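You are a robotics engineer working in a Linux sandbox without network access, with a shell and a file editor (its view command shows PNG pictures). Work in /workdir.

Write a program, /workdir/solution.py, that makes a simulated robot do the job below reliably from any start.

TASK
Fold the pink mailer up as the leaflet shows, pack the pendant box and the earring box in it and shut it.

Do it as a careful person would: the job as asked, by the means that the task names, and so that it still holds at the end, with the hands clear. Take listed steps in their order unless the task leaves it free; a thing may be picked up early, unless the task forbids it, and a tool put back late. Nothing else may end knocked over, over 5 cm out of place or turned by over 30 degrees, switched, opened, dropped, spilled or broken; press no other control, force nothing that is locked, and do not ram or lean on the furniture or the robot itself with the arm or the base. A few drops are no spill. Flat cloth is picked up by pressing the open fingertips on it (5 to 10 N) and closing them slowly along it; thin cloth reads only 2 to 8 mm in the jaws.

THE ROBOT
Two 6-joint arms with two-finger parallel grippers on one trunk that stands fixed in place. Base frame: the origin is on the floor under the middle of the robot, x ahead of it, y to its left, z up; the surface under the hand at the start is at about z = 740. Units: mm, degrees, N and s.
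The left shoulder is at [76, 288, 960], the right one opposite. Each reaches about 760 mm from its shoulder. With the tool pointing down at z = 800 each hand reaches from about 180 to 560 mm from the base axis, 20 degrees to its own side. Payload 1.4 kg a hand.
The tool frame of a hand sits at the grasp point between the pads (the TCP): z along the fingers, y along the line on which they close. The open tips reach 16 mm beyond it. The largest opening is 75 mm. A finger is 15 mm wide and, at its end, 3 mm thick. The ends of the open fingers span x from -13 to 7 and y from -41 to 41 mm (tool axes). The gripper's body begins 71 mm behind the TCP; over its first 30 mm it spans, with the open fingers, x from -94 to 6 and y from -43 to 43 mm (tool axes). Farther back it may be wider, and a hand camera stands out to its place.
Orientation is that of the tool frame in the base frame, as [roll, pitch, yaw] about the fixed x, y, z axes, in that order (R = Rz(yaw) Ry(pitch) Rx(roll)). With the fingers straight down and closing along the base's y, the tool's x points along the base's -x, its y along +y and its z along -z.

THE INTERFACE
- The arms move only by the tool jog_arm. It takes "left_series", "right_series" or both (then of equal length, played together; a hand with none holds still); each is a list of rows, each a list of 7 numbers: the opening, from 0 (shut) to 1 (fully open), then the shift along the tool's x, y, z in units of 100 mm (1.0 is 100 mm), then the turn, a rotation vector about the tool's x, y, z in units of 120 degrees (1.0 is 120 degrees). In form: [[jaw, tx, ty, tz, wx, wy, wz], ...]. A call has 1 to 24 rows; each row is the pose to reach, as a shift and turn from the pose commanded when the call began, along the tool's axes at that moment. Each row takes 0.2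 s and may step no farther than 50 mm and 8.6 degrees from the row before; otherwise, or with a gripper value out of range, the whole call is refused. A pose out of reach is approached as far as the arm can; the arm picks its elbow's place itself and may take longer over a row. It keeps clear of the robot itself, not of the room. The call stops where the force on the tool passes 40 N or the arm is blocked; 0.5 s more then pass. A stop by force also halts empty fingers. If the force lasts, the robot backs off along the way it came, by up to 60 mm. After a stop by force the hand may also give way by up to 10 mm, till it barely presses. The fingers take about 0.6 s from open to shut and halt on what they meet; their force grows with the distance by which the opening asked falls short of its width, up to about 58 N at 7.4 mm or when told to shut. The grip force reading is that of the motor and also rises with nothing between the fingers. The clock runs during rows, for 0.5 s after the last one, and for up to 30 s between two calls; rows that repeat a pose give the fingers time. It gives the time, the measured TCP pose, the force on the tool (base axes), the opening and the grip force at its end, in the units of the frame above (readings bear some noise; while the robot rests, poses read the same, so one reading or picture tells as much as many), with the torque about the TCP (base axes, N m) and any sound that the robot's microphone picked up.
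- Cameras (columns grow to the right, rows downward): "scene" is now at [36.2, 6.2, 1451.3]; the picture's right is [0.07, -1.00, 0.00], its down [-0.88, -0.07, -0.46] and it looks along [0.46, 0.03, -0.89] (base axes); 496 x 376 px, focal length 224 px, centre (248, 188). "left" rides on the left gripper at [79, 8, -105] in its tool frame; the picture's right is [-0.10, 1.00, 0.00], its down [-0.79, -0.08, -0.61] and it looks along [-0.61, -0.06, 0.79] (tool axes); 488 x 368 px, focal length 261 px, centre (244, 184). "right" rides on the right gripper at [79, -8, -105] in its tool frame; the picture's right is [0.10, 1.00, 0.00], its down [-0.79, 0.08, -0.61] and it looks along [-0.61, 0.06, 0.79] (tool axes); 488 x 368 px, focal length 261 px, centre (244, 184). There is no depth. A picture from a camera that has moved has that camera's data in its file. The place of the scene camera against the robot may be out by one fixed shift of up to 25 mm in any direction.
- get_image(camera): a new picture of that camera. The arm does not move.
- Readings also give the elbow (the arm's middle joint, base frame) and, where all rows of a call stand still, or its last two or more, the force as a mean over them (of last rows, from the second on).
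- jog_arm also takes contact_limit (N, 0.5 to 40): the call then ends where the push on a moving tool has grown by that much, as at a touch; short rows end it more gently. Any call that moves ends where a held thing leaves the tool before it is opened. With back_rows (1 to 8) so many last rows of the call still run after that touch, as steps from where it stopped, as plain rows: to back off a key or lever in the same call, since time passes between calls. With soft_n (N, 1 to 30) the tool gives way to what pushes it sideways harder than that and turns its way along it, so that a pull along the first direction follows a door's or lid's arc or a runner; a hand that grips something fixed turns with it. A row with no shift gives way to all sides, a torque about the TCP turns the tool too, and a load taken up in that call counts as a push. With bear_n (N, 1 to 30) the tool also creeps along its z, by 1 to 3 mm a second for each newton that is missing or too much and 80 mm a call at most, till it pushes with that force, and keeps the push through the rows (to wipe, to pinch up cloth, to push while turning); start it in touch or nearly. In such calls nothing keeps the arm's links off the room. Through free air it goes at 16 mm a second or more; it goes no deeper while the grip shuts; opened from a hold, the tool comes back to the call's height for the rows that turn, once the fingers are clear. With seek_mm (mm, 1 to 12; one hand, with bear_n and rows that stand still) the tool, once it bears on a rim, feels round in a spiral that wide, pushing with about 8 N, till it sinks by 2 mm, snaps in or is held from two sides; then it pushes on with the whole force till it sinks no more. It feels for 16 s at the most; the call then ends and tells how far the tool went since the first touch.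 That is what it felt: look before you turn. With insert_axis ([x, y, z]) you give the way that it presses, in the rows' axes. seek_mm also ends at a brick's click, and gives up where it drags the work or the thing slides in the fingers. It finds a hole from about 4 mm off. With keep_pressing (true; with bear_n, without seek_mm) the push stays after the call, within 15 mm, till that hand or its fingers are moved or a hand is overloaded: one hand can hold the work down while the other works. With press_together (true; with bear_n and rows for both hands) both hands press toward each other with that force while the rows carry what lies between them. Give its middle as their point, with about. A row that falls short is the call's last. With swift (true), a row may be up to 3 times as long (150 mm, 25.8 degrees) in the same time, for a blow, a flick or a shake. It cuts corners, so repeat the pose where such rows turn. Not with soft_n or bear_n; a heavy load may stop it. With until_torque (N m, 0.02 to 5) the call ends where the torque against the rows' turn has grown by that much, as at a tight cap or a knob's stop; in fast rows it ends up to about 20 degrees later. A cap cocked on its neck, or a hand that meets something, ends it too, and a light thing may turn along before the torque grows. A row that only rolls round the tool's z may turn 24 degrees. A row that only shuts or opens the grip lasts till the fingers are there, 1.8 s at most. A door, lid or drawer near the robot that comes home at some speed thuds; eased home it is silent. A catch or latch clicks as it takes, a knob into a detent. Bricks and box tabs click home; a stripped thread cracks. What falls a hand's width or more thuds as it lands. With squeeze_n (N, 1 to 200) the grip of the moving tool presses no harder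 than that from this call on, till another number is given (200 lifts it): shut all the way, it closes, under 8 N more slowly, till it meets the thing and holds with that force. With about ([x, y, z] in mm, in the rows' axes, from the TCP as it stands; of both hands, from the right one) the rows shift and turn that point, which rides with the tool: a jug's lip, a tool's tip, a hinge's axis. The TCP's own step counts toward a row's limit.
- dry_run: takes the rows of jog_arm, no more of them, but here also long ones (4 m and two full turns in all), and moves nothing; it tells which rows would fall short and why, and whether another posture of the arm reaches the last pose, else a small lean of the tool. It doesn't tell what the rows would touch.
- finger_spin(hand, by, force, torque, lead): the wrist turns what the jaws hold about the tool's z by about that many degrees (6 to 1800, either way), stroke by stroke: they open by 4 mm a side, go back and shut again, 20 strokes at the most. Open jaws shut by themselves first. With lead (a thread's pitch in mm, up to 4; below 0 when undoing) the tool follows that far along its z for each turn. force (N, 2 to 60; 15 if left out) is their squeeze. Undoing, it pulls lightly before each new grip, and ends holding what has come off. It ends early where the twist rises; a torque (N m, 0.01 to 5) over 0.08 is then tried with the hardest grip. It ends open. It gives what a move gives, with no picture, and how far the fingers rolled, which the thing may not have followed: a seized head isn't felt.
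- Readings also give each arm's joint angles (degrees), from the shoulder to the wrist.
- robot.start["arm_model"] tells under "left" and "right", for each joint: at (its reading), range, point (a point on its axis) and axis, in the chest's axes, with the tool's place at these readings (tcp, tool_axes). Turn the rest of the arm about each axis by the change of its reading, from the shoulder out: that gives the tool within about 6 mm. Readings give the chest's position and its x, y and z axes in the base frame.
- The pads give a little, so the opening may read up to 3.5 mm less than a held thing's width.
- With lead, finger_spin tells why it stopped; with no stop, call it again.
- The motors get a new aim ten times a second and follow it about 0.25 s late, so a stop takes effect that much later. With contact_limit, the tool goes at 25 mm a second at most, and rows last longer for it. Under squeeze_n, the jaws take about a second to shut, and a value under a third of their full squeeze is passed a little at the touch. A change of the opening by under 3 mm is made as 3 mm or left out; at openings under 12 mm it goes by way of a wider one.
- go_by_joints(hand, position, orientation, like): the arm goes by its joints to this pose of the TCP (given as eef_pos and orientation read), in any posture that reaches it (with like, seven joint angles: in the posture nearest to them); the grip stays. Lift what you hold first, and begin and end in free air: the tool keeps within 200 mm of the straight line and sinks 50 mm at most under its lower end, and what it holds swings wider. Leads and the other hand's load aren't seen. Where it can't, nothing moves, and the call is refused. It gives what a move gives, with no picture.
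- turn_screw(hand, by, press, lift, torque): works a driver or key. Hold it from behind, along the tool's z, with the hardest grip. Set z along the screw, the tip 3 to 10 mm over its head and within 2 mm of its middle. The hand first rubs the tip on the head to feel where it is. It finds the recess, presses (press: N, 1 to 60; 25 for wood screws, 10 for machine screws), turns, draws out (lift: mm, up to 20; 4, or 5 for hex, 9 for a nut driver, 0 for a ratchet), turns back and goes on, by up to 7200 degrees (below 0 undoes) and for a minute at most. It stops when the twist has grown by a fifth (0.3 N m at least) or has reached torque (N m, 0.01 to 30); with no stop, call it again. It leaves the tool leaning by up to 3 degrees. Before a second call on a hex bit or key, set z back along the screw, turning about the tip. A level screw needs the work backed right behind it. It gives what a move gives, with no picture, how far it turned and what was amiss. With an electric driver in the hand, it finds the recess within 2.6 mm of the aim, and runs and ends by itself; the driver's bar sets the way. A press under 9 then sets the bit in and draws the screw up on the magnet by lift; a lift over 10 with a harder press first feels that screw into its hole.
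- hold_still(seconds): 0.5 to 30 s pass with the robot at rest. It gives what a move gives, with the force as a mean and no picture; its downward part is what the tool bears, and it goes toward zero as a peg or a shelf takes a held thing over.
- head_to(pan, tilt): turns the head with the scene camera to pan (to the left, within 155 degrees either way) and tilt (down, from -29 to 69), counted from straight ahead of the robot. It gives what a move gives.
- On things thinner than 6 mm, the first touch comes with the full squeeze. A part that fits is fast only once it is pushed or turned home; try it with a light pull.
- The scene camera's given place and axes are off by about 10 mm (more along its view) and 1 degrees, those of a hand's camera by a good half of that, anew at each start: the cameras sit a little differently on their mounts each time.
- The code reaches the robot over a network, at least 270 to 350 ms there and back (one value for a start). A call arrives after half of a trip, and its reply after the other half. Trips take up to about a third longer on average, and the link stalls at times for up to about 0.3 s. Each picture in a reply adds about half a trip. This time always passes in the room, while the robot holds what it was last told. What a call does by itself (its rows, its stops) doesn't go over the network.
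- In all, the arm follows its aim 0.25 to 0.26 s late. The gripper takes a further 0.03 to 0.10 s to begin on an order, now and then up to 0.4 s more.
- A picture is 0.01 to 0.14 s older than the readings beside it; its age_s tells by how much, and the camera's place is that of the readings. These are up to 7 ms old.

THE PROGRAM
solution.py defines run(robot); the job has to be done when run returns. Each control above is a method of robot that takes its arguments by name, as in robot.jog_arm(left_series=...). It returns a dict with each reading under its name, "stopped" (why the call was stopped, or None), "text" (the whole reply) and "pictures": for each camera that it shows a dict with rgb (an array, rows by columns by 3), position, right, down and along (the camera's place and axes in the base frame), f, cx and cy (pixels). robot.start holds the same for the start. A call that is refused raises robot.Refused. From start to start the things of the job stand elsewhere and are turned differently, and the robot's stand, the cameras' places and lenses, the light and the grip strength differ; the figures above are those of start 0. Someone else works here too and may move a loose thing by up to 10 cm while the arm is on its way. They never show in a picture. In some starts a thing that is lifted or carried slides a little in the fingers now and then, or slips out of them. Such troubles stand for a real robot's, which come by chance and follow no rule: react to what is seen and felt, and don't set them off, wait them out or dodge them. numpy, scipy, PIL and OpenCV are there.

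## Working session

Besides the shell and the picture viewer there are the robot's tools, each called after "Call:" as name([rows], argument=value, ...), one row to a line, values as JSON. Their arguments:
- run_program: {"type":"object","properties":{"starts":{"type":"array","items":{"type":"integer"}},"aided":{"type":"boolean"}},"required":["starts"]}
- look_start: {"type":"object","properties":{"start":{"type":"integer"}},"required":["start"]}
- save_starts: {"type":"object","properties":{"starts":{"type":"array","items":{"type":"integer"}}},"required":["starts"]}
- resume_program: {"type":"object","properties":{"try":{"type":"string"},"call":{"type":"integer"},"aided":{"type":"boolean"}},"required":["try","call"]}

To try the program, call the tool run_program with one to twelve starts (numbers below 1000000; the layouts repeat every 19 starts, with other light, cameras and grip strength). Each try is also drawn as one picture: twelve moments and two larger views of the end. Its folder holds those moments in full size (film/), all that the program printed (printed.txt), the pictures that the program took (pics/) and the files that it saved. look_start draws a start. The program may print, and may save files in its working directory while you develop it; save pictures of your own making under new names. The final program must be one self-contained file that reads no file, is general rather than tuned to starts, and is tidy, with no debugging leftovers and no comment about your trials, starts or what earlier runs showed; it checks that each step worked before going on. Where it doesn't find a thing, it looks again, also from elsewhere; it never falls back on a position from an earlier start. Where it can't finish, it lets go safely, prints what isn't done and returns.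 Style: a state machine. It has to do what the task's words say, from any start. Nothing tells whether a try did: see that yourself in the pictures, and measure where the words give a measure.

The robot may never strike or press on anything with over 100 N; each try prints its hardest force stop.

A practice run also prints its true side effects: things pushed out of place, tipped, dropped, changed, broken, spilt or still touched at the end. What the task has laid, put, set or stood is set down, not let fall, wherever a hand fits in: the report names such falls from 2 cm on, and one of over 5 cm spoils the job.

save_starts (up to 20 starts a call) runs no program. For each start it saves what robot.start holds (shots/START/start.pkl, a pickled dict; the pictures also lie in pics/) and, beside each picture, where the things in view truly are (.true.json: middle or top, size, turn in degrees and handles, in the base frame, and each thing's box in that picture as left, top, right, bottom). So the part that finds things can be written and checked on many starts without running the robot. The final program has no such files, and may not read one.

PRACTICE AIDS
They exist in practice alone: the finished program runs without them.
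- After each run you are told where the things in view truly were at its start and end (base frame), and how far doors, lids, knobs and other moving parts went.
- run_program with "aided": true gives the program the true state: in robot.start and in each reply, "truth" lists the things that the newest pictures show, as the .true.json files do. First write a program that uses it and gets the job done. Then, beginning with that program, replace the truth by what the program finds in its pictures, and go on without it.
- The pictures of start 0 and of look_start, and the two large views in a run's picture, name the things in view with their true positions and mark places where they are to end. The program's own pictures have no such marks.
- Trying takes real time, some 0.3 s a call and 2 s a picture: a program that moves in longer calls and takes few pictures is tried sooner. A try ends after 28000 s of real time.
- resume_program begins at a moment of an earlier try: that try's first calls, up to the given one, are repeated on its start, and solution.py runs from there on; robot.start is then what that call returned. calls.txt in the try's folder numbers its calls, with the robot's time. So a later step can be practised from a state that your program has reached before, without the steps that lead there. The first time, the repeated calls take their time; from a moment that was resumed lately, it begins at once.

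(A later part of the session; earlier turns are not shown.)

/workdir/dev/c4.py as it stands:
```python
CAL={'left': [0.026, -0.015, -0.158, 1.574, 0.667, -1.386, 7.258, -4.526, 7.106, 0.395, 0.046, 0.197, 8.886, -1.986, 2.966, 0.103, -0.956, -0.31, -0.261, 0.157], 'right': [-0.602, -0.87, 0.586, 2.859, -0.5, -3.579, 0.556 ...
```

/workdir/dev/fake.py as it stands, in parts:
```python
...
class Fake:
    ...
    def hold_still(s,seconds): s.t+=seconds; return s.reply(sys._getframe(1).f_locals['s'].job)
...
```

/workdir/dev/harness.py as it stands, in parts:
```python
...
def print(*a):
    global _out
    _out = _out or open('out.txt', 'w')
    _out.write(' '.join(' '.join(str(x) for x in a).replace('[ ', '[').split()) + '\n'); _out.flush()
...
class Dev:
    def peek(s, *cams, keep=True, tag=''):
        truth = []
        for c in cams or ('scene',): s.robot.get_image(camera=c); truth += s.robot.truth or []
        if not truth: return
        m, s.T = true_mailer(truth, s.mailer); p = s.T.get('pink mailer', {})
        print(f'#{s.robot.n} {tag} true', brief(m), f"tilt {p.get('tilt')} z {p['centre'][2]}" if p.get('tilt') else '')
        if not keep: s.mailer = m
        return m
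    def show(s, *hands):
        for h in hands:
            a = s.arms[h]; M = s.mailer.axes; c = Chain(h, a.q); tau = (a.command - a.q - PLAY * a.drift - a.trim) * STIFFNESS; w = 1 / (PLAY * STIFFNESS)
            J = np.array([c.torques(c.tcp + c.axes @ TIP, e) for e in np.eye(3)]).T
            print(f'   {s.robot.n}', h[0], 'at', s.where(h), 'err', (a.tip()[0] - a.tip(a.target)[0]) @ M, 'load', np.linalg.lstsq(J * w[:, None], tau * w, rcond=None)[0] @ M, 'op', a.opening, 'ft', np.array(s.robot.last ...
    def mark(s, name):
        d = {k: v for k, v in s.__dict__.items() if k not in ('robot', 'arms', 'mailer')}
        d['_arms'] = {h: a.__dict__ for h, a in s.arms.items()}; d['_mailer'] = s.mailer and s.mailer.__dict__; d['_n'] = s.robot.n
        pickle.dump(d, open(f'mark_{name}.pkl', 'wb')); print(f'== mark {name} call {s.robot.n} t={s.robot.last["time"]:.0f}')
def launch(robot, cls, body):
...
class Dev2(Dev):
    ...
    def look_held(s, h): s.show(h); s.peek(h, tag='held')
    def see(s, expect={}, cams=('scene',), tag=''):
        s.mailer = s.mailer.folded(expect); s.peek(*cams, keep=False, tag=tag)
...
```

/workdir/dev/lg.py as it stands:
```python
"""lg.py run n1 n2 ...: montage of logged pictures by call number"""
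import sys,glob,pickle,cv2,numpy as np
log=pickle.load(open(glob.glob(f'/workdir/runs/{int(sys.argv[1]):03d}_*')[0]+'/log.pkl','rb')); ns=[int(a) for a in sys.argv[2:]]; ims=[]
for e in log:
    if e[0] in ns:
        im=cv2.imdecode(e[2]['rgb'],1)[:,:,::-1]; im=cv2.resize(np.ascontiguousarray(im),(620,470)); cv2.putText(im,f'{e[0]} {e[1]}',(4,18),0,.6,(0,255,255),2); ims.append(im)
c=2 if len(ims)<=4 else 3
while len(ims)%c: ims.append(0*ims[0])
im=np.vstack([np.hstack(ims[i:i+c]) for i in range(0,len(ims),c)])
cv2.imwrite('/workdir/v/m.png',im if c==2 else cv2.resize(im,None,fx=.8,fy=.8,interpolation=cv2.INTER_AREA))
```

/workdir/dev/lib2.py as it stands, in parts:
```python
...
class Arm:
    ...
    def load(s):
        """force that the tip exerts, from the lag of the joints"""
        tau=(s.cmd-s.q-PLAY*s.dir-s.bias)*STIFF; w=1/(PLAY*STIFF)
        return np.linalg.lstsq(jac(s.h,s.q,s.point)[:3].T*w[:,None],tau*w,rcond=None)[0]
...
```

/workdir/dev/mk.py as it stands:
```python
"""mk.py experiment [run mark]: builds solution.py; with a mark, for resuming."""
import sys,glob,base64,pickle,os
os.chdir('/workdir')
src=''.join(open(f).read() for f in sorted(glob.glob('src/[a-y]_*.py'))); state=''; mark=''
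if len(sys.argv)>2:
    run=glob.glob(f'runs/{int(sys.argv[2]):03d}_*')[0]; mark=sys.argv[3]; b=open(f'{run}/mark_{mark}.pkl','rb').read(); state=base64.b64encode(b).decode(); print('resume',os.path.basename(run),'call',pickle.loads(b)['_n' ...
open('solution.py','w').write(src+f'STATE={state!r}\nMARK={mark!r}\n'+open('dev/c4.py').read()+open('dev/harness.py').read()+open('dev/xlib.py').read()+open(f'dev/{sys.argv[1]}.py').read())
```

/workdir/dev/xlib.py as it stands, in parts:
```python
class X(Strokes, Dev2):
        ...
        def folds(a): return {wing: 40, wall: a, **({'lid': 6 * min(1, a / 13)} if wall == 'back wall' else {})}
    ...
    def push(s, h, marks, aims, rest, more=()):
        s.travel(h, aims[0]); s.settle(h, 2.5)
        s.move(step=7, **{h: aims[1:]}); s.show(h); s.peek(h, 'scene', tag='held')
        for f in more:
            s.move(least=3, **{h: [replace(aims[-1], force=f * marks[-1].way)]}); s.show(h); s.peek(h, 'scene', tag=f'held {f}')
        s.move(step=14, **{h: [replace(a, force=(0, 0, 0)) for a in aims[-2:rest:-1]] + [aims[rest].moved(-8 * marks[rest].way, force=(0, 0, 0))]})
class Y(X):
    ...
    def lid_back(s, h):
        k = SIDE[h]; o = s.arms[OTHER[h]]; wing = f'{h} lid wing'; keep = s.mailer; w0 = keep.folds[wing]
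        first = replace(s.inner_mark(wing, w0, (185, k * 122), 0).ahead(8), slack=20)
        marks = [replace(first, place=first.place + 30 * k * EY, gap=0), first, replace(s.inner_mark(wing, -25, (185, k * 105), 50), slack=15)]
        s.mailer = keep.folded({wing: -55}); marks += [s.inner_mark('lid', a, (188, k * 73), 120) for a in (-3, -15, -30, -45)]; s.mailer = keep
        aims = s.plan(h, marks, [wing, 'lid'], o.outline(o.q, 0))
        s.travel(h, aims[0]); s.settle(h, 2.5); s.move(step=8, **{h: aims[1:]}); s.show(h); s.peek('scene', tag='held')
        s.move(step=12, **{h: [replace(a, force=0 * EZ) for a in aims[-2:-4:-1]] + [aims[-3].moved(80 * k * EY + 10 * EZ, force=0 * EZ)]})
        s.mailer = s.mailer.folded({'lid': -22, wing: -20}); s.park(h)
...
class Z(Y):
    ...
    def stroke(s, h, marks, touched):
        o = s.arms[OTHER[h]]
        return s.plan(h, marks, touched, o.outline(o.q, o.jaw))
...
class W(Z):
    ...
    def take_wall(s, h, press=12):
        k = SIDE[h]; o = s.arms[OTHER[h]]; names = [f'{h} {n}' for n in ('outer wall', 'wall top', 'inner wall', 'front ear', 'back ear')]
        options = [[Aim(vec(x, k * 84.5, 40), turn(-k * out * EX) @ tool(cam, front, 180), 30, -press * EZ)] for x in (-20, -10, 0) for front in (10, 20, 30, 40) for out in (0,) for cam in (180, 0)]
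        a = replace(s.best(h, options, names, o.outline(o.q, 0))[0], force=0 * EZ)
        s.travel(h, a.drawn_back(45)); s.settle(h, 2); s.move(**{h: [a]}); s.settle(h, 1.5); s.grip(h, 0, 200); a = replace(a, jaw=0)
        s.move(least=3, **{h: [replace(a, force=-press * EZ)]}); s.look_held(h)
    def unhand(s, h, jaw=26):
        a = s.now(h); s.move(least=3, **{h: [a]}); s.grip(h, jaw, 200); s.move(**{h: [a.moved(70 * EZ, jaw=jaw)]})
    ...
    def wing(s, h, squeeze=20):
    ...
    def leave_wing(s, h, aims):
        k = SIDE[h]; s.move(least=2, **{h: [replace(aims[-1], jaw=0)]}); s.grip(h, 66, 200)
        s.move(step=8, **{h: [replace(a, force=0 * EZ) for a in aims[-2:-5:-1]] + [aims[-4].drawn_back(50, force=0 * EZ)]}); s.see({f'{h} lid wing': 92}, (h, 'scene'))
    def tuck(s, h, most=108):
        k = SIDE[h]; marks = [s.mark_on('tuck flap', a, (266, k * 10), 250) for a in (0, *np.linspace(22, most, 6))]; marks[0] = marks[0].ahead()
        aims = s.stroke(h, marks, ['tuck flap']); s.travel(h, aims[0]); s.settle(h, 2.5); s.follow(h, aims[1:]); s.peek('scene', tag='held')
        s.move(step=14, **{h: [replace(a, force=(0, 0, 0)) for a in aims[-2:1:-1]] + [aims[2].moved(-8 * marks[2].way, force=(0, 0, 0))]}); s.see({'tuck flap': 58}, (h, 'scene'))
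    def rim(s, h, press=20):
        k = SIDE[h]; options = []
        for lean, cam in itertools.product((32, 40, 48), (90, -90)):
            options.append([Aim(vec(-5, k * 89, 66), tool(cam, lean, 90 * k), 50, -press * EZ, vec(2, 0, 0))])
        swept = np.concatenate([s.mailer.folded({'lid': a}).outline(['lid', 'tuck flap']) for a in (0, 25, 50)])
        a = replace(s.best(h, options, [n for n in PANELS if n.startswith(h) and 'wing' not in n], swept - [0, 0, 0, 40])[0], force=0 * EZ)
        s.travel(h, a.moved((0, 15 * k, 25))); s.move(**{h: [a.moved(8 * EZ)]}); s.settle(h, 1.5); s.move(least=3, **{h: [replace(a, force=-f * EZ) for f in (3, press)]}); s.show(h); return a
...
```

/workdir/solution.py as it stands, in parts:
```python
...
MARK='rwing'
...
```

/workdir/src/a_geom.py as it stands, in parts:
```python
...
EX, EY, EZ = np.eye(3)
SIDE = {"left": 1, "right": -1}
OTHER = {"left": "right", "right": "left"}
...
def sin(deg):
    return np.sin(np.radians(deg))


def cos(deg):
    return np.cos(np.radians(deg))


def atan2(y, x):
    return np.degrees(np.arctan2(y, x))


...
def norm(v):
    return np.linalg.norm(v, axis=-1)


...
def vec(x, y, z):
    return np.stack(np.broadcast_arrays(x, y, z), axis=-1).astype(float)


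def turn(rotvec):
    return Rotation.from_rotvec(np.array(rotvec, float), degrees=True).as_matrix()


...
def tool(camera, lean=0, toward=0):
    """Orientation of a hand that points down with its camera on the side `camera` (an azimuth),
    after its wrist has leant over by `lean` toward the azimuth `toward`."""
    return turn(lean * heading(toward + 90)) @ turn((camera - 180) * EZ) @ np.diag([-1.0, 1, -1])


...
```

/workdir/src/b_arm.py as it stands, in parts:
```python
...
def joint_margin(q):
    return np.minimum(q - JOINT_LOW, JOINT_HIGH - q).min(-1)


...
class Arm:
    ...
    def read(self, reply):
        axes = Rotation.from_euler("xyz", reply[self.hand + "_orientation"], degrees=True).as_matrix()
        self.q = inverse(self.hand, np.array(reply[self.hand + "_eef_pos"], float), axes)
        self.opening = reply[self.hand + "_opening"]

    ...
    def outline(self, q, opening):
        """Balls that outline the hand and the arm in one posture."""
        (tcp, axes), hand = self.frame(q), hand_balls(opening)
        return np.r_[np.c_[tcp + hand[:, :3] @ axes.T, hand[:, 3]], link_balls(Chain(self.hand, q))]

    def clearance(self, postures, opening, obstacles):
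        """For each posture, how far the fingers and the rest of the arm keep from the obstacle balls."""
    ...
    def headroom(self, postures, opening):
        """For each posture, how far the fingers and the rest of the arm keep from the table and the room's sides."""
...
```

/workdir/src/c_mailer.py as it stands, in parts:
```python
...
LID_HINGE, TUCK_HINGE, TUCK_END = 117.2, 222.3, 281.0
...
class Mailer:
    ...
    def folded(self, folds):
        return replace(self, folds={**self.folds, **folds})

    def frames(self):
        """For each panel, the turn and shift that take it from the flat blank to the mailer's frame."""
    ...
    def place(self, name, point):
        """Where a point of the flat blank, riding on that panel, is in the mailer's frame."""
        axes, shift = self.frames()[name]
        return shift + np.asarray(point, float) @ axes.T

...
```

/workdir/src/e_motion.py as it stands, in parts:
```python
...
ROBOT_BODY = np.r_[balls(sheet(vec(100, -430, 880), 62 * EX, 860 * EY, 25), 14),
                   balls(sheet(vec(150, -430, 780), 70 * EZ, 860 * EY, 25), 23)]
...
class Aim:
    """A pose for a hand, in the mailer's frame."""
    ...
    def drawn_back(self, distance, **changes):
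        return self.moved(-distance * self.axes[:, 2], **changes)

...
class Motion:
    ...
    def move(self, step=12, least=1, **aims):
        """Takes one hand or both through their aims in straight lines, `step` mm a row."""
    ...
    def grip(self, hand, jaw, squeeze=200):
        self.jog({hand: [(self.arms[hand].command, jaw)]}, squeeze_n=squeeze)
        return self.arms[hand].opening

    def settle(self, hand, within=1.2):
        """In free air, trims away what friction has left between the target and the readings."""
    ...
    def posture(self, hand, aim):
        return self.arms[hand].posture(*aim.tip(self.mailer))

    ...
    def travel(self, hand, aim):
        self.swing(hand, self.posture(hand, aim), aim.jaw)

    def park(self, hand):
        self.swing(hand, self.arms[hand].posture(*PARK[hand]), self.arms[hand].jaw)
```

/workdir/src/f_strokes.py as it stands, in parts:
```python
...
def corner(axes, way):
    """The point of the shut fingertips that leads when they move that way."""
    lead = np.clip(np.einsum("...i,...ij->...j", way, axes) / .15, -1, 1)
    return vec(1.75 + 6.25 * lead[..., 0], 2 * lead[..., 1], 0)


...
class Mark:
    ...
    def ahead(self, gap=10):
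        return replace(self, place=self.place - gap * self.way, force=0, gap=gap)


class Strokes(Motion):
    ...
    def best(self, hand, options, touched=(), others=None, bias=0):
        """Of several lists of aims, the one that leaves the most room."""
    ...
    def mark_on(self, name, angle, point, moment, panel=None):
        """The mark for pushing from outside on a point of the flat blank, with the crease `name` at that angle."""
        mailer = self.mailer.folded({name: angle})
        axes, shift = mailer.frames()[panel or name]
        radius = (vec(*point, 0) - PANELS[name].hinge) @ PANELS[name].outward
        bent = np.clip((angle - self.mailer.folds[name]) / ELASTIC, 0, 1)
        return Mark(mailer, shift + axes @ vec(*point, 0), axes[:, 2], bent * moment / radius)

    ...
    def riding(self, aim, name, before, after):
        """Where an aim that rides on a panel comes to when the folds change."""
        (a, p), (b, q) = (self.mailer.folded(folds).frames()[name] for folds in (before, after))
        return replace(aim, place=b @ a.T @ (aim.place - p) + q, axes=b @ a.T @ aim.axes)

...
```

View /workdir/runs/065_start4/film.png

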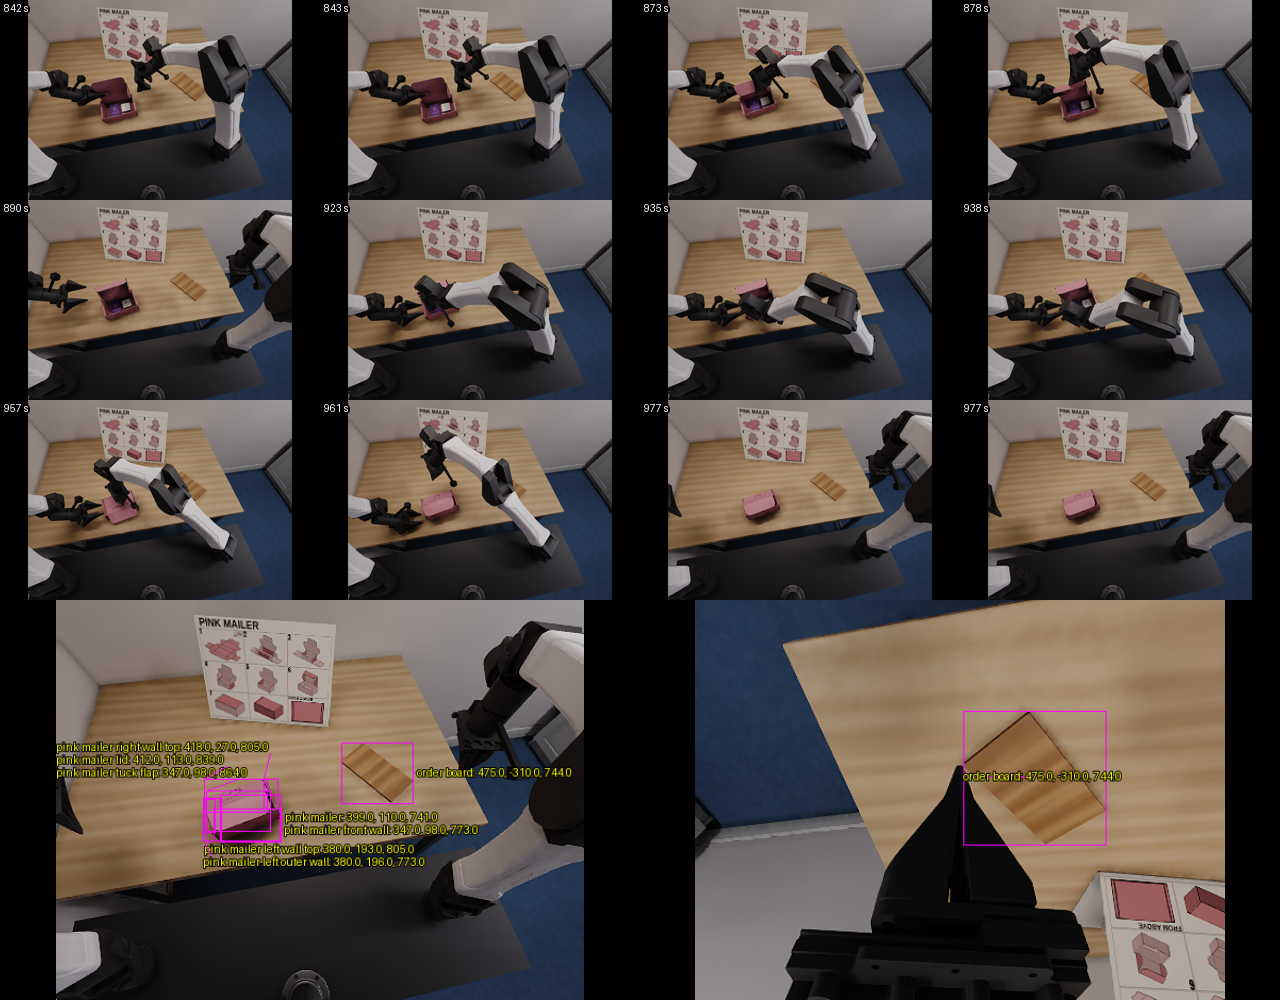

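```bash
cd /workdir; cat >> dev/xlib.py <<'EOF'

class V(W):
    def tuck(s, h, most=135, r=30, depth=22):
        k = SIDE[h]; name = 'tuck flap'; o = s.arms[OTHER[h]]; options = []; t0 = s.mailer.folds[name]
        axes, shift = s.mailer.frames()[name]
        for skew, flip in itertools.product((0, 12, 24, 36), (1, -1)):
            z = vec(-sin(skew), -k * cos(skew), 0); y = flip * EZ
            a = Aim(shift + axes @ vec(TUCK_HINGE + r, k * (72.8 - depth), 1.5), axes @ np.column_stack([np.cross(y, z), y, z]), 30, point=vec(0, 0, 0))
            options.append([a.drawn_back(depth + 20), a] + [replace(s.riding(a, name, {}, {name: t}), jaw=0) for t in np.linspace(t0, most, 10)[1:]])
        aims = s.best(h, options, [name, 'lid', f'{h} lid wing'], o.outline(o.q, o.jaw))
        s.travel(h, aims[0]); s.settle(h, 2); s.move(step=8, **{h: aims[1:2]}); s.grip(h, 0, 200); s.look_held(h)
        s.move(step=12, **{h: aims[2:7]}); s.show(h); s.peek('scene', tag='held')
        s.move(step=12, **{h: aims[7:]}); s.show(h); s.peek('scene', h, tag='held')
        s.move(step=12, **{h: aims[-2:-6:-1]}); s.move(least=3, **{h: [replace(aims[-5], jaw=30), aims[-5].drawn_back(depth + 25, jaw=30)]}); s.see({name: 65}, ('scene', h))
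    def press_lid(s, h, last=91, force=8):
        k = SIDE[h]; l0 = s.mailer.folds['lid']
        marks = [s.mark_on('lid', a, (205, k * 10), 190) for a in (l0, *np.linspace(l0 + 13, last, 4))]; marks = [marks[0].ahead(12)] + marks[1:-1] + [replace(marks[-1], force=force)]
        aims = s.stroke(h, marks, ['lid', 'tuck flap']); s.push(h, marks, aims, 1); s.see({'lid': 50}, (h, 'scene'))
    def span(s, l, t, rb, rf, y, side, tilt, press=0):
        m = s.mailer.folded({'lid': l, 'tuck flap': t}); b, f = m.place('lid', (TUCK_HINGE - rb, y, 0)), m.place('tuck flap', (TUCK_HINGE + rf, y, 0)); d = b - f
        axes = turn(-atan2(d[2], d[0]) * EY) @ tool(side, abs(tilt), 90 * np.sign(tilt))
        return Aim((b + f) / 2, axes, norm(d), press * m.frames()['lid'][0][:, 2], corner(axes, turn(-atan2(d[2], d[0]) * EY) @ -EZ) * EX)
    def shut(s, h, rb=42, rf=32):
        k = SIDE[h]; o = s.arms[OTHER[h]]; l0, t0 = s.mailer.folds['lid'], s.mailer.folds['tuck flap']; options = []
        for side, tilt, y in itertools.product((90, -90), (0, 12, 24, 36), (0, 20)):
            g = lambda l, t, p=0: s.span(l, t, rb, rf, k * y, side, k * tilt, p)
            options.append([g(l0, t0).drawn_back(35), g(l0 + 2, t0), g(l0 + 1, (t0 + 115) / 2), g(l0, 116), g(60, 116, 1.5), g(72, 114, 1.8)])
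        aims = s.best(h, options, ['lid', 'tuck flap'], o.outline(o.q, o.jaw)); print([a.jaw for a in aims])
        s.travel(h, aims[0]); s.settle(h, 2); s.move(step=6, **{h: aims[1:2]}); s.look_held(h)
        for a in aims[2:]: s.move(step=3, least=5, **{h: [a]}); s.show(h); s.peek(h, 'scene', tag='held')
        s.move(least=4, **{h: [replace(aims[-1], jaw=aims[-1].jaw + 14)]}); s.look_held(h)
        s.move(step=8, **{h: [aims[-1].drawn_back(45, jaw=aims[-1].jaw + 14, force=0 * EZ)]}); s.see({'lid': 68, 'tuck flap': 105}, (h, 'scene'))
EOF
cat > dev/x9.py <<'EOF'
def body(s):
    go = [MARK in ('', FIRST)]
    def stage(name):
        if not go[0]: go[0] = name == MARK; return False
        if name == STOP: go[0] = False; globals()['MARK'] = 'never'
        return go[0]
    if stage('tuck'):
        s.take_wall(L); s.tuck(Rr); s.mark('tuck')
    if stage('rwing'):
        a = s.wing(Rr); s.leave_wing(Rr, a); s.mark('rwing')
    if stage('lwing'):
        s.unhand(L); s.park(L); s.take_wall(Rr); a = s.wing(L); s.leave_wing(L, a); s.unhand(Rr); s.park(Rr); s.mark('lwing')
    if stage('lid'):
        s.rim(L); s.press_lid(Rr, 80, 1.9); s.mark('lid')
    if stage('shut'):
        s.shut(Rr); s.mark('shut')
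    if stage('press'):
        s.press_lid(Rr); s.park(Rr); s.unhand(L, 50); s.park(L); s.see(); s.robot.hold_still(seconds=30); s.see(); s.mark('press')
FIRST, STOP = 'pack', ''
def run(robot): launch(robot, V, body)
EOF
cat dev/fake.py; python3 dev/mk.py x9 61 pack && python3 dev/fake.py; grep -E "plan|opt|Error|Trouble" /tmp/out.txt | cut -c1-200
```

```text
import sys,pickle,json,os,runpy,types,numpy as np
sys.path.insert(0,'/workdir/dev')
from kin import *
class Fake:
    class Refused(Exception): pass
    def __init__(s,n):
        s.start=pickle.load(open(f'/workdir/shots/{n}/start.pkl','rb')); s.truth=[]
        for c in ('scene','left','right'): s.truth+=json.load(open(f'/workdir/shots/{n}/pics/000_{c}.true.json'))['things']
        s.start['truth']=s.truth; s.t=0; s.n=0; s.op={h:75 for h in SIDE}; s.P={}
    def reply(s,job):
        r=dict(s.start,time=s.t,stopped=None,text='')
        for h,a in job.arms.items():
            p,R=fk(h,a.target); r[h+'_eef_pos']=list(p); r[h+'_orientation']=list(Rot.from_matrix(R).as_euler('xyz',degrees=True)); r[h+'_opening']=max(a.jaw,getattr(job,'fake_hold',0))
        return r
    def jog_arm(s,**k):
        s.n+=1; s.t+=max(len(v) for n,v in k.items() if 'series' in n)*.2+.8
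        return s.reply(sys._getframe(1).f_locals['s'].job)
    def hold_still(s,seconds): s.t+=seconds; return s.reply(sys._getframe(1).f_locals['s'].job)
    def get_image(s,camera): return dict(pictures=s.start['pictures'],truth=s.truth if s.n==0 and not s.resumed else None)
if __name__=='__main__':
    os.chdir('/tmp'); f=Fake(int(sys.argv[1]) if len(sys.argv)>1 else 4); m=types.ModuleType('sol'); sys.modules['sol']=m
    exec(compile(open('/workdir/solution.py').read(),'solution.py','exec'),m.__dict__); f.resumed=bool(m.STATE); m.FAKE=True; m.run(f); print('fake end',f.n,'calls',round(f.t),'s')
resume 061_start4 call 360
FAILED    ~~~~~~^^^^
  File "solution.py", line 1262, in tuck
    aims = s.best(h, options, [name, 'lid', f'{h} lid wing'], o.outline(o.q, o.jaw))
  File "solution.py", line 690, in best
    raise Trouble(f"the {hand} hand has no room for its stroke")
sol.Trouble: the right hand has no room for its stroke

fake end 4 calls 7 s
plan l cost 22.1 c180 l20 t180 | jm 39@0 table 94@0 body 34@0 card 14@0 arm 11@0 [-20. 84.5 40. ]
plan r cost inf c269 l90 t270 c284 l90 t270 c314 l90 t270 c344 l90 t270 c14 l90 t270 c44 l90 t270 | jm -11@10 table 32@10 body 46@6 card 5@9 arm 90@7 [58. -92.8 199.8]
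opt [17 21 18 15 11 6 2 -2 -5 -6 -10] [ 31 56 123 -95 28 -128] c44 l90 t270
opt [-55 -55 -53 -38 -23 -8 6 10 11 11 11] [ 27 52 113 -81 24 -173] c89 l90 t270
opt [21 25 30 34 33 20 7 -5 -15 -22 -27] [ 34 65 123 -115 41 -118] c34 l98 t261
opt [-35 -42 -31 -20 -9 1 11 5 -1 -8 -13] [26 39 113 -39 26 160] c89 l78 t270
opt [30 33 40 46 45 30 11 -7 -22 -32 -38] [ 40 72 120 -126 57 -115] c23 l106 t252
opt [-16 -24 -18 -10 -3 5 13 0 -11 -21 -29] [ 30 62 119 -117 48 68] c203 l106 t252
opt [41 43 51 59 49 39 16 -6 -25 -37 -44] [ 45 78 115 -132 72 -114] c10 l114 t242
opt [-9 -15 -11 -7 -1 6 14 -3 -19 -32 -41] [ 34 68 119 -129 62 70] c190 l114 t242
Traceback (most recent call last): File "solution.py", line 926, in launch try: body(job) ~~~~^^^^^ File "solution.py", line 1292, in body s.take_wall(L); s.tuck(Rr); s.mark('tuck') ~~~~~~^^^^ File "s
```

```bash
cd /workdir; cat > dev/x10.py <<'EOF'
def body(s):
    name = 'tuck flap'; r = 30; depth = 22
    for h in SIDE:
      k = SIDE[h]
      for l0, l1 in ((0, 0), (0, -30), (0, -45)):
        axes, shift = s.mailer.folded({'lid': l0}).frames()[name]
        for flip in (1, -1):
          row = []
          for skew in range(-36, 73, 12):
            z = vec(-sin(skew), -k * cos(skew), 0); y = flip * EZ
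            a = Aim(shift + axes @ vec(TUCK_HINGE + r, k * (72.8 - depth), 1.5), axes @ np.column_stack([np.cross(y, z), y, z]), 30, point=vec(0, 0, 0))
            aims = [a.drawn_back(depth + 20), a] + [replace(s.riding(a, name, {'lid': l0}, {name: 135 * t, 'lid': l0 + (l1 - l0) * t}), jaw=0) for t in np.linspace(0, 1, 10)[1:]]
            Q = np.array([s.posture(h, m) for m in aims]); row.append(f'{skew}:{joint_margin(Q).min():.0f}/{s.arms[h].headroom(Q, 0)[1].min():.0f}/{s.arms[h].clearance(Q, 0, ROBOT_BODY)[1].min():.0f}')
          print(h, l1, flip, *row)
def run(robot): launch(robot, V, body)
EOF
python3 dev/mk.py x10 61 pack && python3 dev/fake.py; cat /tmp/out.txt
```

```text
resume 061_start4 call 360
fake end 0 calls 0 s
left 0 1 -36:-93/-78/14 -24:-92/-39/46 -12:-81/14/62 0:-36/68/88 12:-87/39/83 24:-76/22/66 36:-78/2/31 48:-81/-16/0 60:-85/-34/-28 72:-88/-49/-49
left 0 -1 -36:-93/-8/58 -24:-89/33/74 -12:-81/61/89 0:-60/52/90 12:-88/-15/27 24:-84/-22/-5 36:-84/-34/-31 48:-85/-47/-51 60:-85/-58/-56 72:-84/-66/-50
left -30 1 -36:-93/-78/-16 -24:-93/-39/7 -12:-81/14/46 0:-48/91/68 12:-34/67/96 24:-29/52/102 36:-35/43/71 48:-43/34/38 60:-51/27/9 72:-57/22/-12
left -30 -1 -36:-93/-8/52 -24:-89/33/73 -12:-81/61/85 0:-60/81/90 12:-47/44/65 24:-45/33/33 36:-52/26/5 48:-57/21/-14 60:-58/17/-24 72:-57/16/-23
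left -45 1 -36:-93/-78/-34 -24:-92/-39/-19 -12:-86/14/6 0:-56/85/47 12:-2/48/107 24:-1/49/112 36:-9/49/97 48:-17/50/64 60:-24/51/35 72:-30/52/13
left -45 -1 -36:-93/-8/10 -24:-89/33/51 -12:-81/61/72 0:-60/93/85 12:-14/49/91 24:-18/50/59 36:-25/51/31 48:-30/52/11 60:-32/52/1 72:-29/53/0
right 0 1 -36:-91/-3/20 -24:-74/33/69 -12:-36/61/102 0:-11/31/85 12:-28/8/51 24:-39/-13/24 36:-45/-31/3 48:-48/-43/-14 60:-49/-57/-26 72:-49/-70/-32
right 0 -1 -36:-78/-66/-41 -24:-56/-23/31 -12:-65/32/77 0:-56/68/108 12:-42/51/102 24:-30/38/87 36:-42/17/57 48:-50/-5/29 60:-55/-29/7 72:-59/-51/-12
right -30 1 -36:-85/-3/-16 -24:-77/33/22 -12:-28/59/105 0:1/49/104 12:-10/41/93 24:-17/33/63 36:-21/27/38 48:-22/22/20 60:-21/20/9 72:-33/20/2
right -30 -1 -36:-117/-66/-55 -24:-89/-23/-38 -12:-62/32/72 0:-56/69/97 12:-42/61/100 24:-24/52/100 36:-15/43/97 48:-20/35/67 60:-25/29/41 72:-27/24/22
right -45 1 -36:-82/-3/-38 -24:-91/33/-13 -12:-28/50/94 0:4/51/102 12:0/52/106 24:-3/53/84 36:-4/54/62 48:-2/54/43 60:1/55/31 72:-33/56/25
right -45 -1 -36:-145/-71/-56 -24:-109/-44/-50 -12:-58/32/63 0:-58/50/85 12:-42/50/95 24:-24/51/102 36:-15/52/106 48:-11/53/88 60:-10/53/65 72:-11/54/45
```

```bash
cd /workdir; sed -i "s/^FIRST, STOP = .*/FIRST, STOP = 'pack', ''/; s/if stage('lwing'):/if stage('tuck' if MARK == 'tuck' else 'lwing'):/; s/    if stage('tuck'):/    if stage('tuck0'):/" dev/x9.py; python3 dev/mk.py x9 65 tuck && python3 dev/fake.py; grep -E "plan|opt|Error|Trouble|^\[" /tmp/out.txt | cut -c1-200
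```

```text
resume 065_start4 call 417
fake end 23 calls 99 s
plan l cost 3.9 c270 l48 t90 | jm 28@0 table 54@0 body 66@0 card 38@0 arm 464@0 [-5. 89. 66.]
plan r cost 0.7 c180 l46 t260 c180 l24 t260 c180 l12 t280 | jm 16@4 table 134@4 body 84@4 card -16@3 arm 84@2 back [2 0 0 0 0]
plan r cost 10.5 c265 l39 t290 c269 l36 t274 c275 l39 t249 c279 l44 t237 | jm 19@0 table 94@5 body 77@5 card 8@5 arm 62@5 [-18.3 -40.6 142.2]
[np.float64(66.23971284698071), np.float64(66.23971284698074), np.float64(56.29036284866455), np.float64(42.61060086257788), np.float64(42.61060086257793), np.float64(43.632892522760294)]
plan r cost 0.2 c165 l12 t180 | jm 23@0 table 123@4 body 73@4 card 39@4 arm 61@4 back [0 0 0 0 0]
```

Call:
resume_program(try="065_start4", call=417, aided=true)

```text
start 4: the program ran to its end; ended at 1015 s after 52 calls; force stops 0; side effects: none; picture: runs/066_start4/film.png
truly, at the start (base frame, mm): pink mailer middle [424.0, -25.0, 741.0], turned -105.0 degrees; pendant box middle [517.0, -282.0, 757.0], turned -56.0 degrees; pink mailer inside top [428.0, -26.0, 743.0], turned -105.0 degrees; earring box middle [430.0, -341.0, 757.0], turned -56.0 degrees; pink mailer left inner wall middle [472.0, 158.0, 741.0], turned to 0.0 degrees (shut 90.0, open 0.0); pink mailer left front ear middle [370.0, 101.0, 741.0], turned to -0.0 degrees (shut 90.0, open 0.0); pink mailer left wall top middle [463.0, 125.0, 741.0], turned to 0.0 degrees (shut 90.0, open 0.0); pink mailer left outer wall middle [454.0, 91.0, 741.0], turned to -0.0 degrees (shut 90.0, open 0.0); order board middle [476.0, -310.0, 744.0], turned -56.0 degrees; pink mailer right inner wall middle [376.0, -208.0, 741.0], turned to 0.0 degrees (shut 90.0, open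 0.0); pink mailer right wall top middle [384.0, -175.0, 741.0], turned to 0.0 degrees (shut 90.0, open 0.0); pink mailer front wall middle [341.0, -3.0, 741.0], turned to 0.0 degrees (shut 90.0, open 0.0)
truly, at the end (base frame, mm): pink mailer middle [399.0, 104.0, 741.0], turned -79.0 degrees; pendant box middle [394.0, 134.0, 752.0], turned -78.0 degrees; pink mailer inside top [403.0, 105.0, 743.0], turned -79.0 degrees; earring box middle [408.0, 72.0, 752.0], turned -79.0 degrees; pink mailer left wall top middle [382.0, 188.0, 805.0], turned to 87.8 degrees (shut 90.0, open 0.0); pink mailer left lid wing middle [382.0, 174.0, 817.0], turned to 103.1 degrees (shut 90.0, open 0.0); pink mailer left outer wall middle [381.0, 191.0, 773.0], turned to 89.6 degrees (shut 90.0, open 0.0); order board middle [475.0, -310.0, 744.0], turned -56.0 degrees; pink mailer left inner wall middle [383.0, 184.0, 774.0], turned to 91.6 degrees (shut 90.0, open 0.0); pink mailer tuck flap middle [342.0, 93.0, 856.0], turned to 58.7 degrees (shut 90.0, open 0.0); pink mailer lid middle [409.0, 106.0, 835.0], turned to 52.6 degrees (shut 90.0, open 0.0); pink mailer front wall middle [346.0, 94.0, 773.0], turned to 90.8 degrees (shut 90.0, open 0.0); pink mailer back wall middle [451.0, 115.0, 773.0], turned to 91.2 degrees (shut 90.0, open 0.0); pink mailer right lid wing middle [410.0, 30.0, 817.0], turned to 95.7 degrees (shut 90.0, open 0.0); pink mailer right wall top middle [416.0, 21.0, 805.0], turned to 87.6 degrees (shut 90.0, open 0.0); pink mailer right inner wall middle [415.0, 24.0, 774.0], turned to 91.7 degrees (shut 90.0, open 0.0)
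truly, parts that move: pink mailer left inner wall turns from 90 (shut) to 0 (open) degrees: 0 at the start, 0 to 91.6 on the way, 91.6 at the end; pink mailer left front ear turns from 90 (shut) to 0 (open) degrees: -0 at the start, -0 to 90.1 on the way, 90.1 at the end; pink mailer left wall top turns from 90 (shut) to 0 (open) degrees: 0 at the start, 0 to 87.8 on the way, 87.8 at the end; pink mailer left outer wall turns from 90 (shut) to 0 (open) degrees: -0 at the start, -0 to 90.4 on the way, 89.6 at the end; pink mailer right inner wall turns from 90 (shut) to 0 (open) degrees: 0 at the start, 0 to 91.7 on the way, 91.7 at the end; pink mailer right wall top turns from 90 (shut) to 0 (open) degrees: 0 at the start, 0 to 87.6 on the way, 87.6 at the end; pink mailer front wall turns from 90 (shut) to 0 (open) degrees: 0 at the start, 0 to 91.2 on the way, 90.8 at the end; pink mailer left lid wing turns from 90 (shut) to 0 (open) degrees: 172 at the start, 103.1 to 172 on the way, 103.1 at the end
```

```bash
cd /workdir; cat > dev/o.sh <<'EOF'
#!/bin/bash
cd /workdir; R=$(ls -d runs/* | sort -V | tail -1); cat $R/out.txt | grep -E "${1:-.}" | sed -E "s/ (${3:-xxx})=-?[0-9]+//g" | cut -c1-${2:-170}
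EOF
dev/o.sh "^[^p]" 200 'lfe|lbe|low|lwt|liw|rfe|rbe|row|rwt|riw'
```

```text
421 l at [-4.7 91.4 64.2] err [-2. 5.3 -9.7] load [-0.1 -0.7 -21. ] op 49.6 ft [-1. 1. 21.]
423 r at [-22.1 -7. 78.7] err [2.1 0.5 -3.3] load [-0.7 -0.4 -0.9] op 0.0 ft [3. 3. 2.]
#425 held true 397.7 114.9 12.0 fw=90 bw=91 L=82 tf=58 lw=103 rw=96
#428 true 397.7 115.1 12.0 fw=90 bw=91 L=45 tf=59 lw=103 rw=96
== mark lid call 428 t=914
[np.float64(66.18245707163878), np.float64(66.18245707163877), np.float64(56.24900762055768), np.float64(42.61060086257788), np.float64(42.61060086257789), np.float64(43.63289252276022)]
434 r at [-47.7 -29.7 125.2] err [-21.3 -14.1 2.1] load [3.8 4.3 -2.6] op 66.0 ft [5. 3. 1.]
#435 held true 397.6 115.4 12.1 fw=90 bw=91 L=60 tf=59 lw=103 rw=96
436 r at [-43.2 -28.1 117.8] err [-20.6 -12.6 0.6] load [3.5 3.8 -1.9] op 55.8 ft [3. 3. 0.]
#438 held true 395.8 114.6 11.1 fw=90 bw=91 L=57 tf=59 lw=103 rw=96
439 r at [-39.4 -28.2 109.6] err [-23.1 -12.7 -3.6] load [4.3 4.1 -2.4] op 43.9 ft [1. 2. 1.]
#441 held true 394.2 114.0 10.3 fw=90 bw=91 L=59 tf=69 lw=103 rw=96
442 r at [-47.4 -27.9 82.5] err [-22.1 -13. -11.7] load [4.4 4.7 -4.9] op 43.9 ft [2. 2. 2.]
#444 held true 394.2 114.0 10.3 fw=90 bw=91 L=76 tf=69 lw=103 rw=96
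445 r at [-48.3 -26.7 66.6] err [-18.4 -12.1 -11.2] load [7.7 7.2 -8.7] op 44.2 ft [0. 1. 6.]
#447 held true 395.2 115.0 10.5 fw=91 bw=91 L=84 tf=69 lw=103 rw=96
448 r at [-48.6 -28.6 63.9] err [-18.8 -13.8 -13.7] load [6.4 6.1 -7.1] op 57.5 ft [-1. 0. 2.]
#449 held true 395.9 115.0 10.6 fw=91 bw=91 L=84 tf=68 lw=103 rw=96
#452 true 391.5 104.2 10.3 fw=91 bw=91 L=62 tf=69 lw=103 rw=96
== mark shut call 452 t=950
456 r at [-26.7 -9.7 72.8] err [-0.2 0.1 4.7] load [ 0.9 0.2 -10.2] op 0.0 ft [-4. -6. 11.]
#458 held true 398.2 109.3 9.9 fw=91 bw=91 L=87 tf=45 lw=103 rw=96
#461 true 398.5 109.5 9.9 fw=91 bw=91 L=72 tf=58 lw=103 rw=96
#467 true 398.9 104.5 11.4 fw=91 bw=91 L=53 tf=59 lw=103 rw=96
#469 true 398.9 104.5 11.4 fw=91 bw=91 L=53 tf=59 lw=103 rw=96
== mark press call 469 t=1015
```

```bash
cd /workdir; python3 dev/lg.py 66 435 437 438 440 443 446
```

```text
(no output)
```

View /workdir/v/m.png

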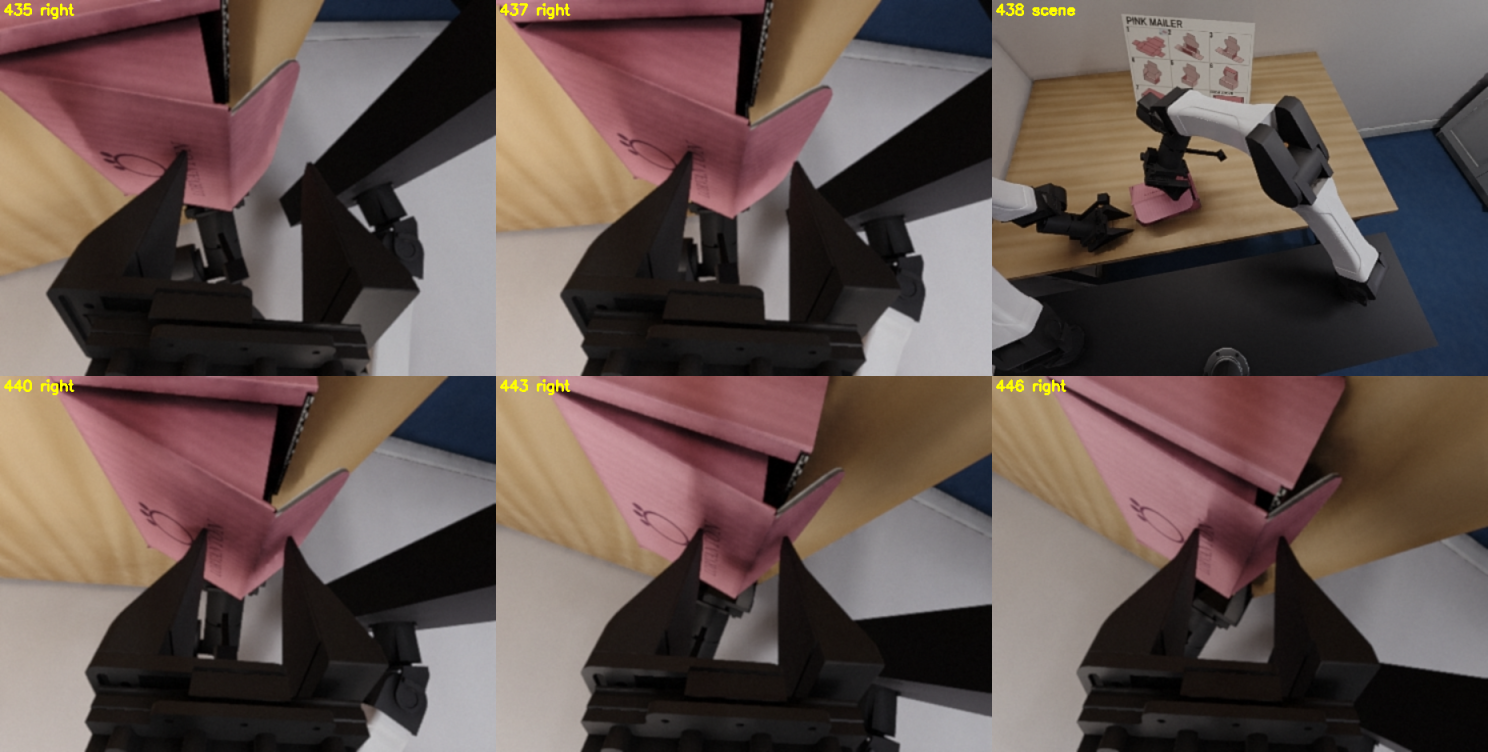

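```bash
cd /workdir; sed -n '1,200p' runs/066_start4/calls.txt | tail -5 | cut -c1-200; grep -E "^ *(42[89]|43[0-6])" runs/066_start4/calls.txt | cut -c1-250; python3 - <<'EOF'
import pickle,numpy as np
np.set_printoptions(precision=2,suppress=True,linewidth=200)
for m in ('lid','shut','press'):
    d=pickle.load(open(f'runs/066_start4/mark_{m}.pkl','rb'))['_arms']['right']
    print(m,'q',d['q'],'cmd-q',d['command']-d['q'],'trim',d['trim'],'drift',d['drift'])
for e in pickle.load(open('runs/066_start4/log.pkl','rb')): print(e[0],e[3]['right'][0])
EOF
```

```text
196 459.2 s get_image
197 464.7 s jog_arm
198 465.0 s get_image
199 468.2 s jog_arm
200 468.6 s get_image
428 914.6 s get_image
429 920.6 s jog_arm
430 922.0 s jog_arm
431 923.0 s jog_arm
432 924.0 s jog_arm
433 925.1 s jog_arm
434 927.4 s jog_arm
435 927.7 s get_image
436 931.5 s jog_arm
lid q [36.95 62.43 33.97 58.14 60.63 33.24] cmd-q [-0.2  -0.66  1.22 -0.86 -0.49  0.1 ] trim [0. 0. 0. 0. 0. 0.] drift [-1.  1. -1. -1. -1. -1.]
shut q [ 51.19  18.82 121.31  -1.27  77.34 -51.89] cmd-q [-0.12 -0.16  0.39  0.39 -0.01  0.15] trim [-0.03  0.49 -1.03  7.08  0.17  0.33] drift [-1. -1.  1.  1. -1. -1.]
press q [-22.26   5.87  98.87  73.26  91.05  -4.46] cmd-q [-0.36 -0.33  0.3   0.01 -0.47 -0.3 ] trim [0. 0. 0. 0. 0. 0.] drift [-1. -1.  1.  1. -1. -1.]
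424 [46.58 65.33 37.92 68.34 78.89 37.91]
425 [46.58 65.33 37.92 68.34 78.89 37.91]
427 [36.95 62.43 33.97 58.14 60.63 33.24]
428 [36.95 62.43 33.97 58.14 60.63 33.24]
435 [ 42.07  57.28  46.25  74.2   50.61 -48.55]
437 [ 43.85  45.83  66.64  54.71  56.1  -47.41]
438 [ 43.85  45.83  66.64  54.71  56.1  -47.41]
440 [ 45.3   39.81  78.38  42.02  60.77 -47.84]
441 [ 45.3   39.81  78.38  42.02  60.77 -47.84]
443 [ 49.53  30.52 102.53  14.82  70.08 -48.68]
444 [ 49.53  30.52 102.53  14.82  70.08 -48.68]
446 [ 52.83  28.02 115.52  -4.38  77.78 -50.19]
447 [ 52.83  28.02 115.52  -4.38  77.78 -50.19]
449 [ 52.83  28.1  116.19  -5.15  78.04 -50.67]
451 [ 51.19  18.82 121.31  -1.27  77.34 -51.89]
452 [ 51.19  18.82 121.31  -1.27  77.34 -51.89]
457 [ 53.73  56.68  54.21  60.14 100.28  45.99]
458 [ 53.73  56.68  54.21  60.14 100.28  45.99]
460 [ 53.18  56.93  47.34  66.35 100.32  45.29]
461 [ 53.18  56.93  47.34  66.35 100.32  45.29]
467 [-22.26   5.87  98.87  73.26  91.05  -4.46]
469 [-22.26   5.87  98.87  73.26  91.05  -4.46]
```

```bash
cd /workdir; cat > dev/x10.py <<'EOF'
def body(s):
    h = Rr; k = -1; rb, rf = 42, 32; a = s.arms[h]
    o = s.arms[OTHER[h]]; l0, t0 = s.mailer.folds['lid'], s.mailer.folds['tuck flap']; options = []
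    for side, tilt, y in itertools.product((90, -90), (0, 12, 24, 36), (0, 20)):
        g = lambda l, t, p=0: s.span(l, t, rb, rf, k * y, side, k * tilt, p)
        options.append([g(l0, t0).drawn_back(35), g(l0 + 2, t0), g(l0 + 1, (t0 + 115) / 2), g(l0, 116), g(60, 116, 1.5), g(72, 114, 1.8)])
    aims = s.best(h, options, ['lid', 'tuck flap'], o.outline(o.q, o.jaw))
    s.travel(h, aims[0]); print(a.target, a.q, a.command - a.q); s.look_held(h); s.peek('scene', L); print(s.robot.last['text'][:1500])
    s.robot.hold_still(seconds=2); a.read(s.robot.last); print(a.target, a.q, a.command - a.q)
def run(robot): launch(robot, V, body)
EOF
python3 dev/mk.py x10 66 lid && python3 dev/fake.py
```

```text
resume 066_start4 call 428
fake end 1 calls 7 s
```

Call:
resume_program(try="066_start4", call=428, aided=true)

```text
start 4: the program ran to its end; ended at 925 s after 5 calls; force stops 0; side effects: none; picture: runs/067_start4/film.png
truly, at the start (base frame, mm): pink mailer middle [424.0, -25.0, 741.0], turned -105.0 degrees; pendant box middle [517.0, -282.0, 757.0], turned -56.0 degrees; pink mailer inside top [428.0, -26.0, 743.0], turned -105.0 degrees; earring box middle [430.0, -341.0, 757.0], turned -56.0 degrees; pink mailer left inner wall middle [472.0, 158.0, 741.0], turned to 0.0 degrees (shut 90.0, open 0.0); pink mailer left front ear middle [370.0, 101.0, 741.0], turned to -0.0 degrees (shut 90.0, open 0.0); pink mailer left wall top middle [463.0, 125.0, 741.0], turned to 0.0 degrees (shut 90.0, open 0.0); pink mailer left outer wall middle [454.0, 91.0, 741.0], turned to -0.0 degrees (shut 90.0, open 0.0); order board middle [476.0, -310.0, 744.0], turned -56.0 degrees; pink mailer right inner wall middle [376.0, -208.0, 741.0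], turned to 0.0 degrees (shut 90.0, open 0.0); pink mailer right wall top middle [384.0, -175.0, 741.0], turned to 0.0 degrees (shut 90.0, open 0.0); pink mailer front wall middle [341.0, -3.0, 741.0], turned to 0.0 degrees (shut 90.0, open 0.0)
truly, at the end (base frame, mm): pink mailer middle [398.0, 115.0, 741.0], turned -78.0 degrees; pendant box middle [393.0, 145.0, 752.0], turned -77.0 degrees; pink mailer left front ear middle [350.0, 192.0, 772.0], turned to 89.8 degrees (shut 90.0, open 0.0); pink mailer left outer wall middle [379.0, 201.0, 773.0], turned to 89.6 degrees (shut 90.0, open 0.0); pink mailer left inner wall middle [381.0, 194.0, 774.0], turned to 91.6 degrees (shut 90.0, open 0.0); pink mailer left wall top middle [380.0, 198.0, 805.0], turned to 87.7 degrees (shut 90.0, open 0.0); pink mailer tuck flap middle [350.0, 105.0, 871.0], turned to 58.6 degrees (shut 90.0, open 0.0); pink mailer lid middle [413.0, 118.0, 841.0], turned to 44.5 degrees (shut 90.0, open 0.0); pink mailer right lid wing middle [412.0, 42.0, 825.0], turned to 95.7 degrees (shut 90.0, open 0.0); pink mailer left lid wing middle [382.0, 185.0, 825.0], turned to 103.3 degrees (shut 90.0, open 0.0); pink mailer right wall top middle [416.0, 32.0, 805.0], turned to 87.6 degrees (shut 90.0, open 0.0); pink mailer front wall middle [345.0, 104.0, 773.0], turned to 89.6 degrees (shut 90.0, open 0.0); pink mailer back wall middle [450.0, 126.0, 773.0], turned to 91.0 degrees (shut 90.0, open 0.0); order board middle [475.0, -310.0, 744.0], turned -56.0 degrees; mailer leaflet middle [831.0, -17.0, 873.0], turned -105.0 degrees
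truly, parts that move: pink mailer left inner wall turns from 90 (shut) to 0 (open) degrees: 0 at the start, 0 to 91.6 on the way, 91.6 at the end; pink mailer left front ear turns from 90 (shut) to 0 (open) degrees: -0 at the start, -0 to 89.8 on the way, 89.8 at the end; pink mailer left wall top turns from 90 (shut) to 0 (open) degrees: 0 at the start, 0 to 87.7 on the way, 87.7 at the end; pink mailer left outer wall turns from 90 (shut) to 0 (open) degrees: -0 at the start, -0 to 90.4 on the way, 89.6 at the end; pink mailer right inner wall turns from 90 (shut) to 0 (open) degrees: 0 at the start, 0 to 0 on the way, 0 at the end; pink mailer right wall top turns from 90 (shut) to 0 (open) degrees: 0 at the start, 0 to 87.6 on the way, 87.6 at the end; pink mailer front wall turns from 90 (shut) to 0 (open) degrees: 0 at the start, 0 to 89.6 on the way, 89.6 at the end; pink mailer left lid wing turns from 90 (shut) to 0 (open) degrees: 103.6 at the start, 103.3 to 103.6 on the way, 103.3 at the end
```

```bash
cd /workdir; dev/o.sh "." 1500 'lfe|lbe|low|lwt|liw|rfe|rbe|row|rwt|riw'; python3 dev/lg.py 67 430 431 432
```

```text
plan r cost 31.8 c264 l40 t294 c268 l37 t279 c276 l40 t247 c280 l45 t236 | jm 5@0 table 91@5 body 72@5 card 2@5 arm 67@5 [-13.2 -40.6 147.5]
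[39.2 63. 29.1 83. 49.3 -52.8] [39.4 63.6 28.2 79.9 49.3 -53. ] [-0. -0.2 0.6 3.4 -0.3 -0.1]
429 r at [ 2.5 -25.3 149.9] err [12.6 7.8 -1.9] load [-1.7 -1.8 0.9] op 66.0 ft [6. 6. 0.]
#430 held true 398.0 115.1 12.2 fw=90 bw=91 L=44 tf=59 lw=103 rw=96
#432 true 398.0 115.1 12.2 fw=90 bw=91 L=44 tf=59 lw=103 rw=96
time: 920.6 left_eef_pos: [339.4, 235.7, 760.3] left_orientation: [174.3, -33.8, -73.8] left_ft_force: [0.1, 1.0, 5.5] left_ft_torque: [-0.06, -0.18, 0.0] left_opening: 49.6 left_finger_force: 0.1 left_joint angles: [-13.8, 34.7, 0.0, 134.8, 15.7, 56.1, 89.1] left_elbow: [225.0, 341.0, 1176.9] right_eef_pos: [401.8, 86.2, 904.9] right_orientation: [160.0, 37.0, -91.3] right_ft_force: [6.2, 5.9, 0.0] right_ft_torque: [0.13, -0.24, 0.0] right_opening: 66.0 right_finger_force: 0.0 right_joint angles: [39.4, 63.5, 0.0, 28.4, 79.8, 49.3, -53.0] right_elbow: [257.9, -137.0, 1077.9] right joints allow a turn about the tool's z of: [10.0, -60.0] chest position: [-0.2, 0.1, 960.0] chest axes: [[1.0, 0.0, 0.0001], [0.0, 1.0, 0.0001], [-0.0001, -0.0001, 1.0]] head pan, tilt: [-10.0, 62.1]
[39.2 63. 29.1 83. 49.3 -52.8] [39.3 63.5 28.8 79.8 49.3 -53. ] [0. -0.1 -0.1 3.5 -0.3 -0.1]
```

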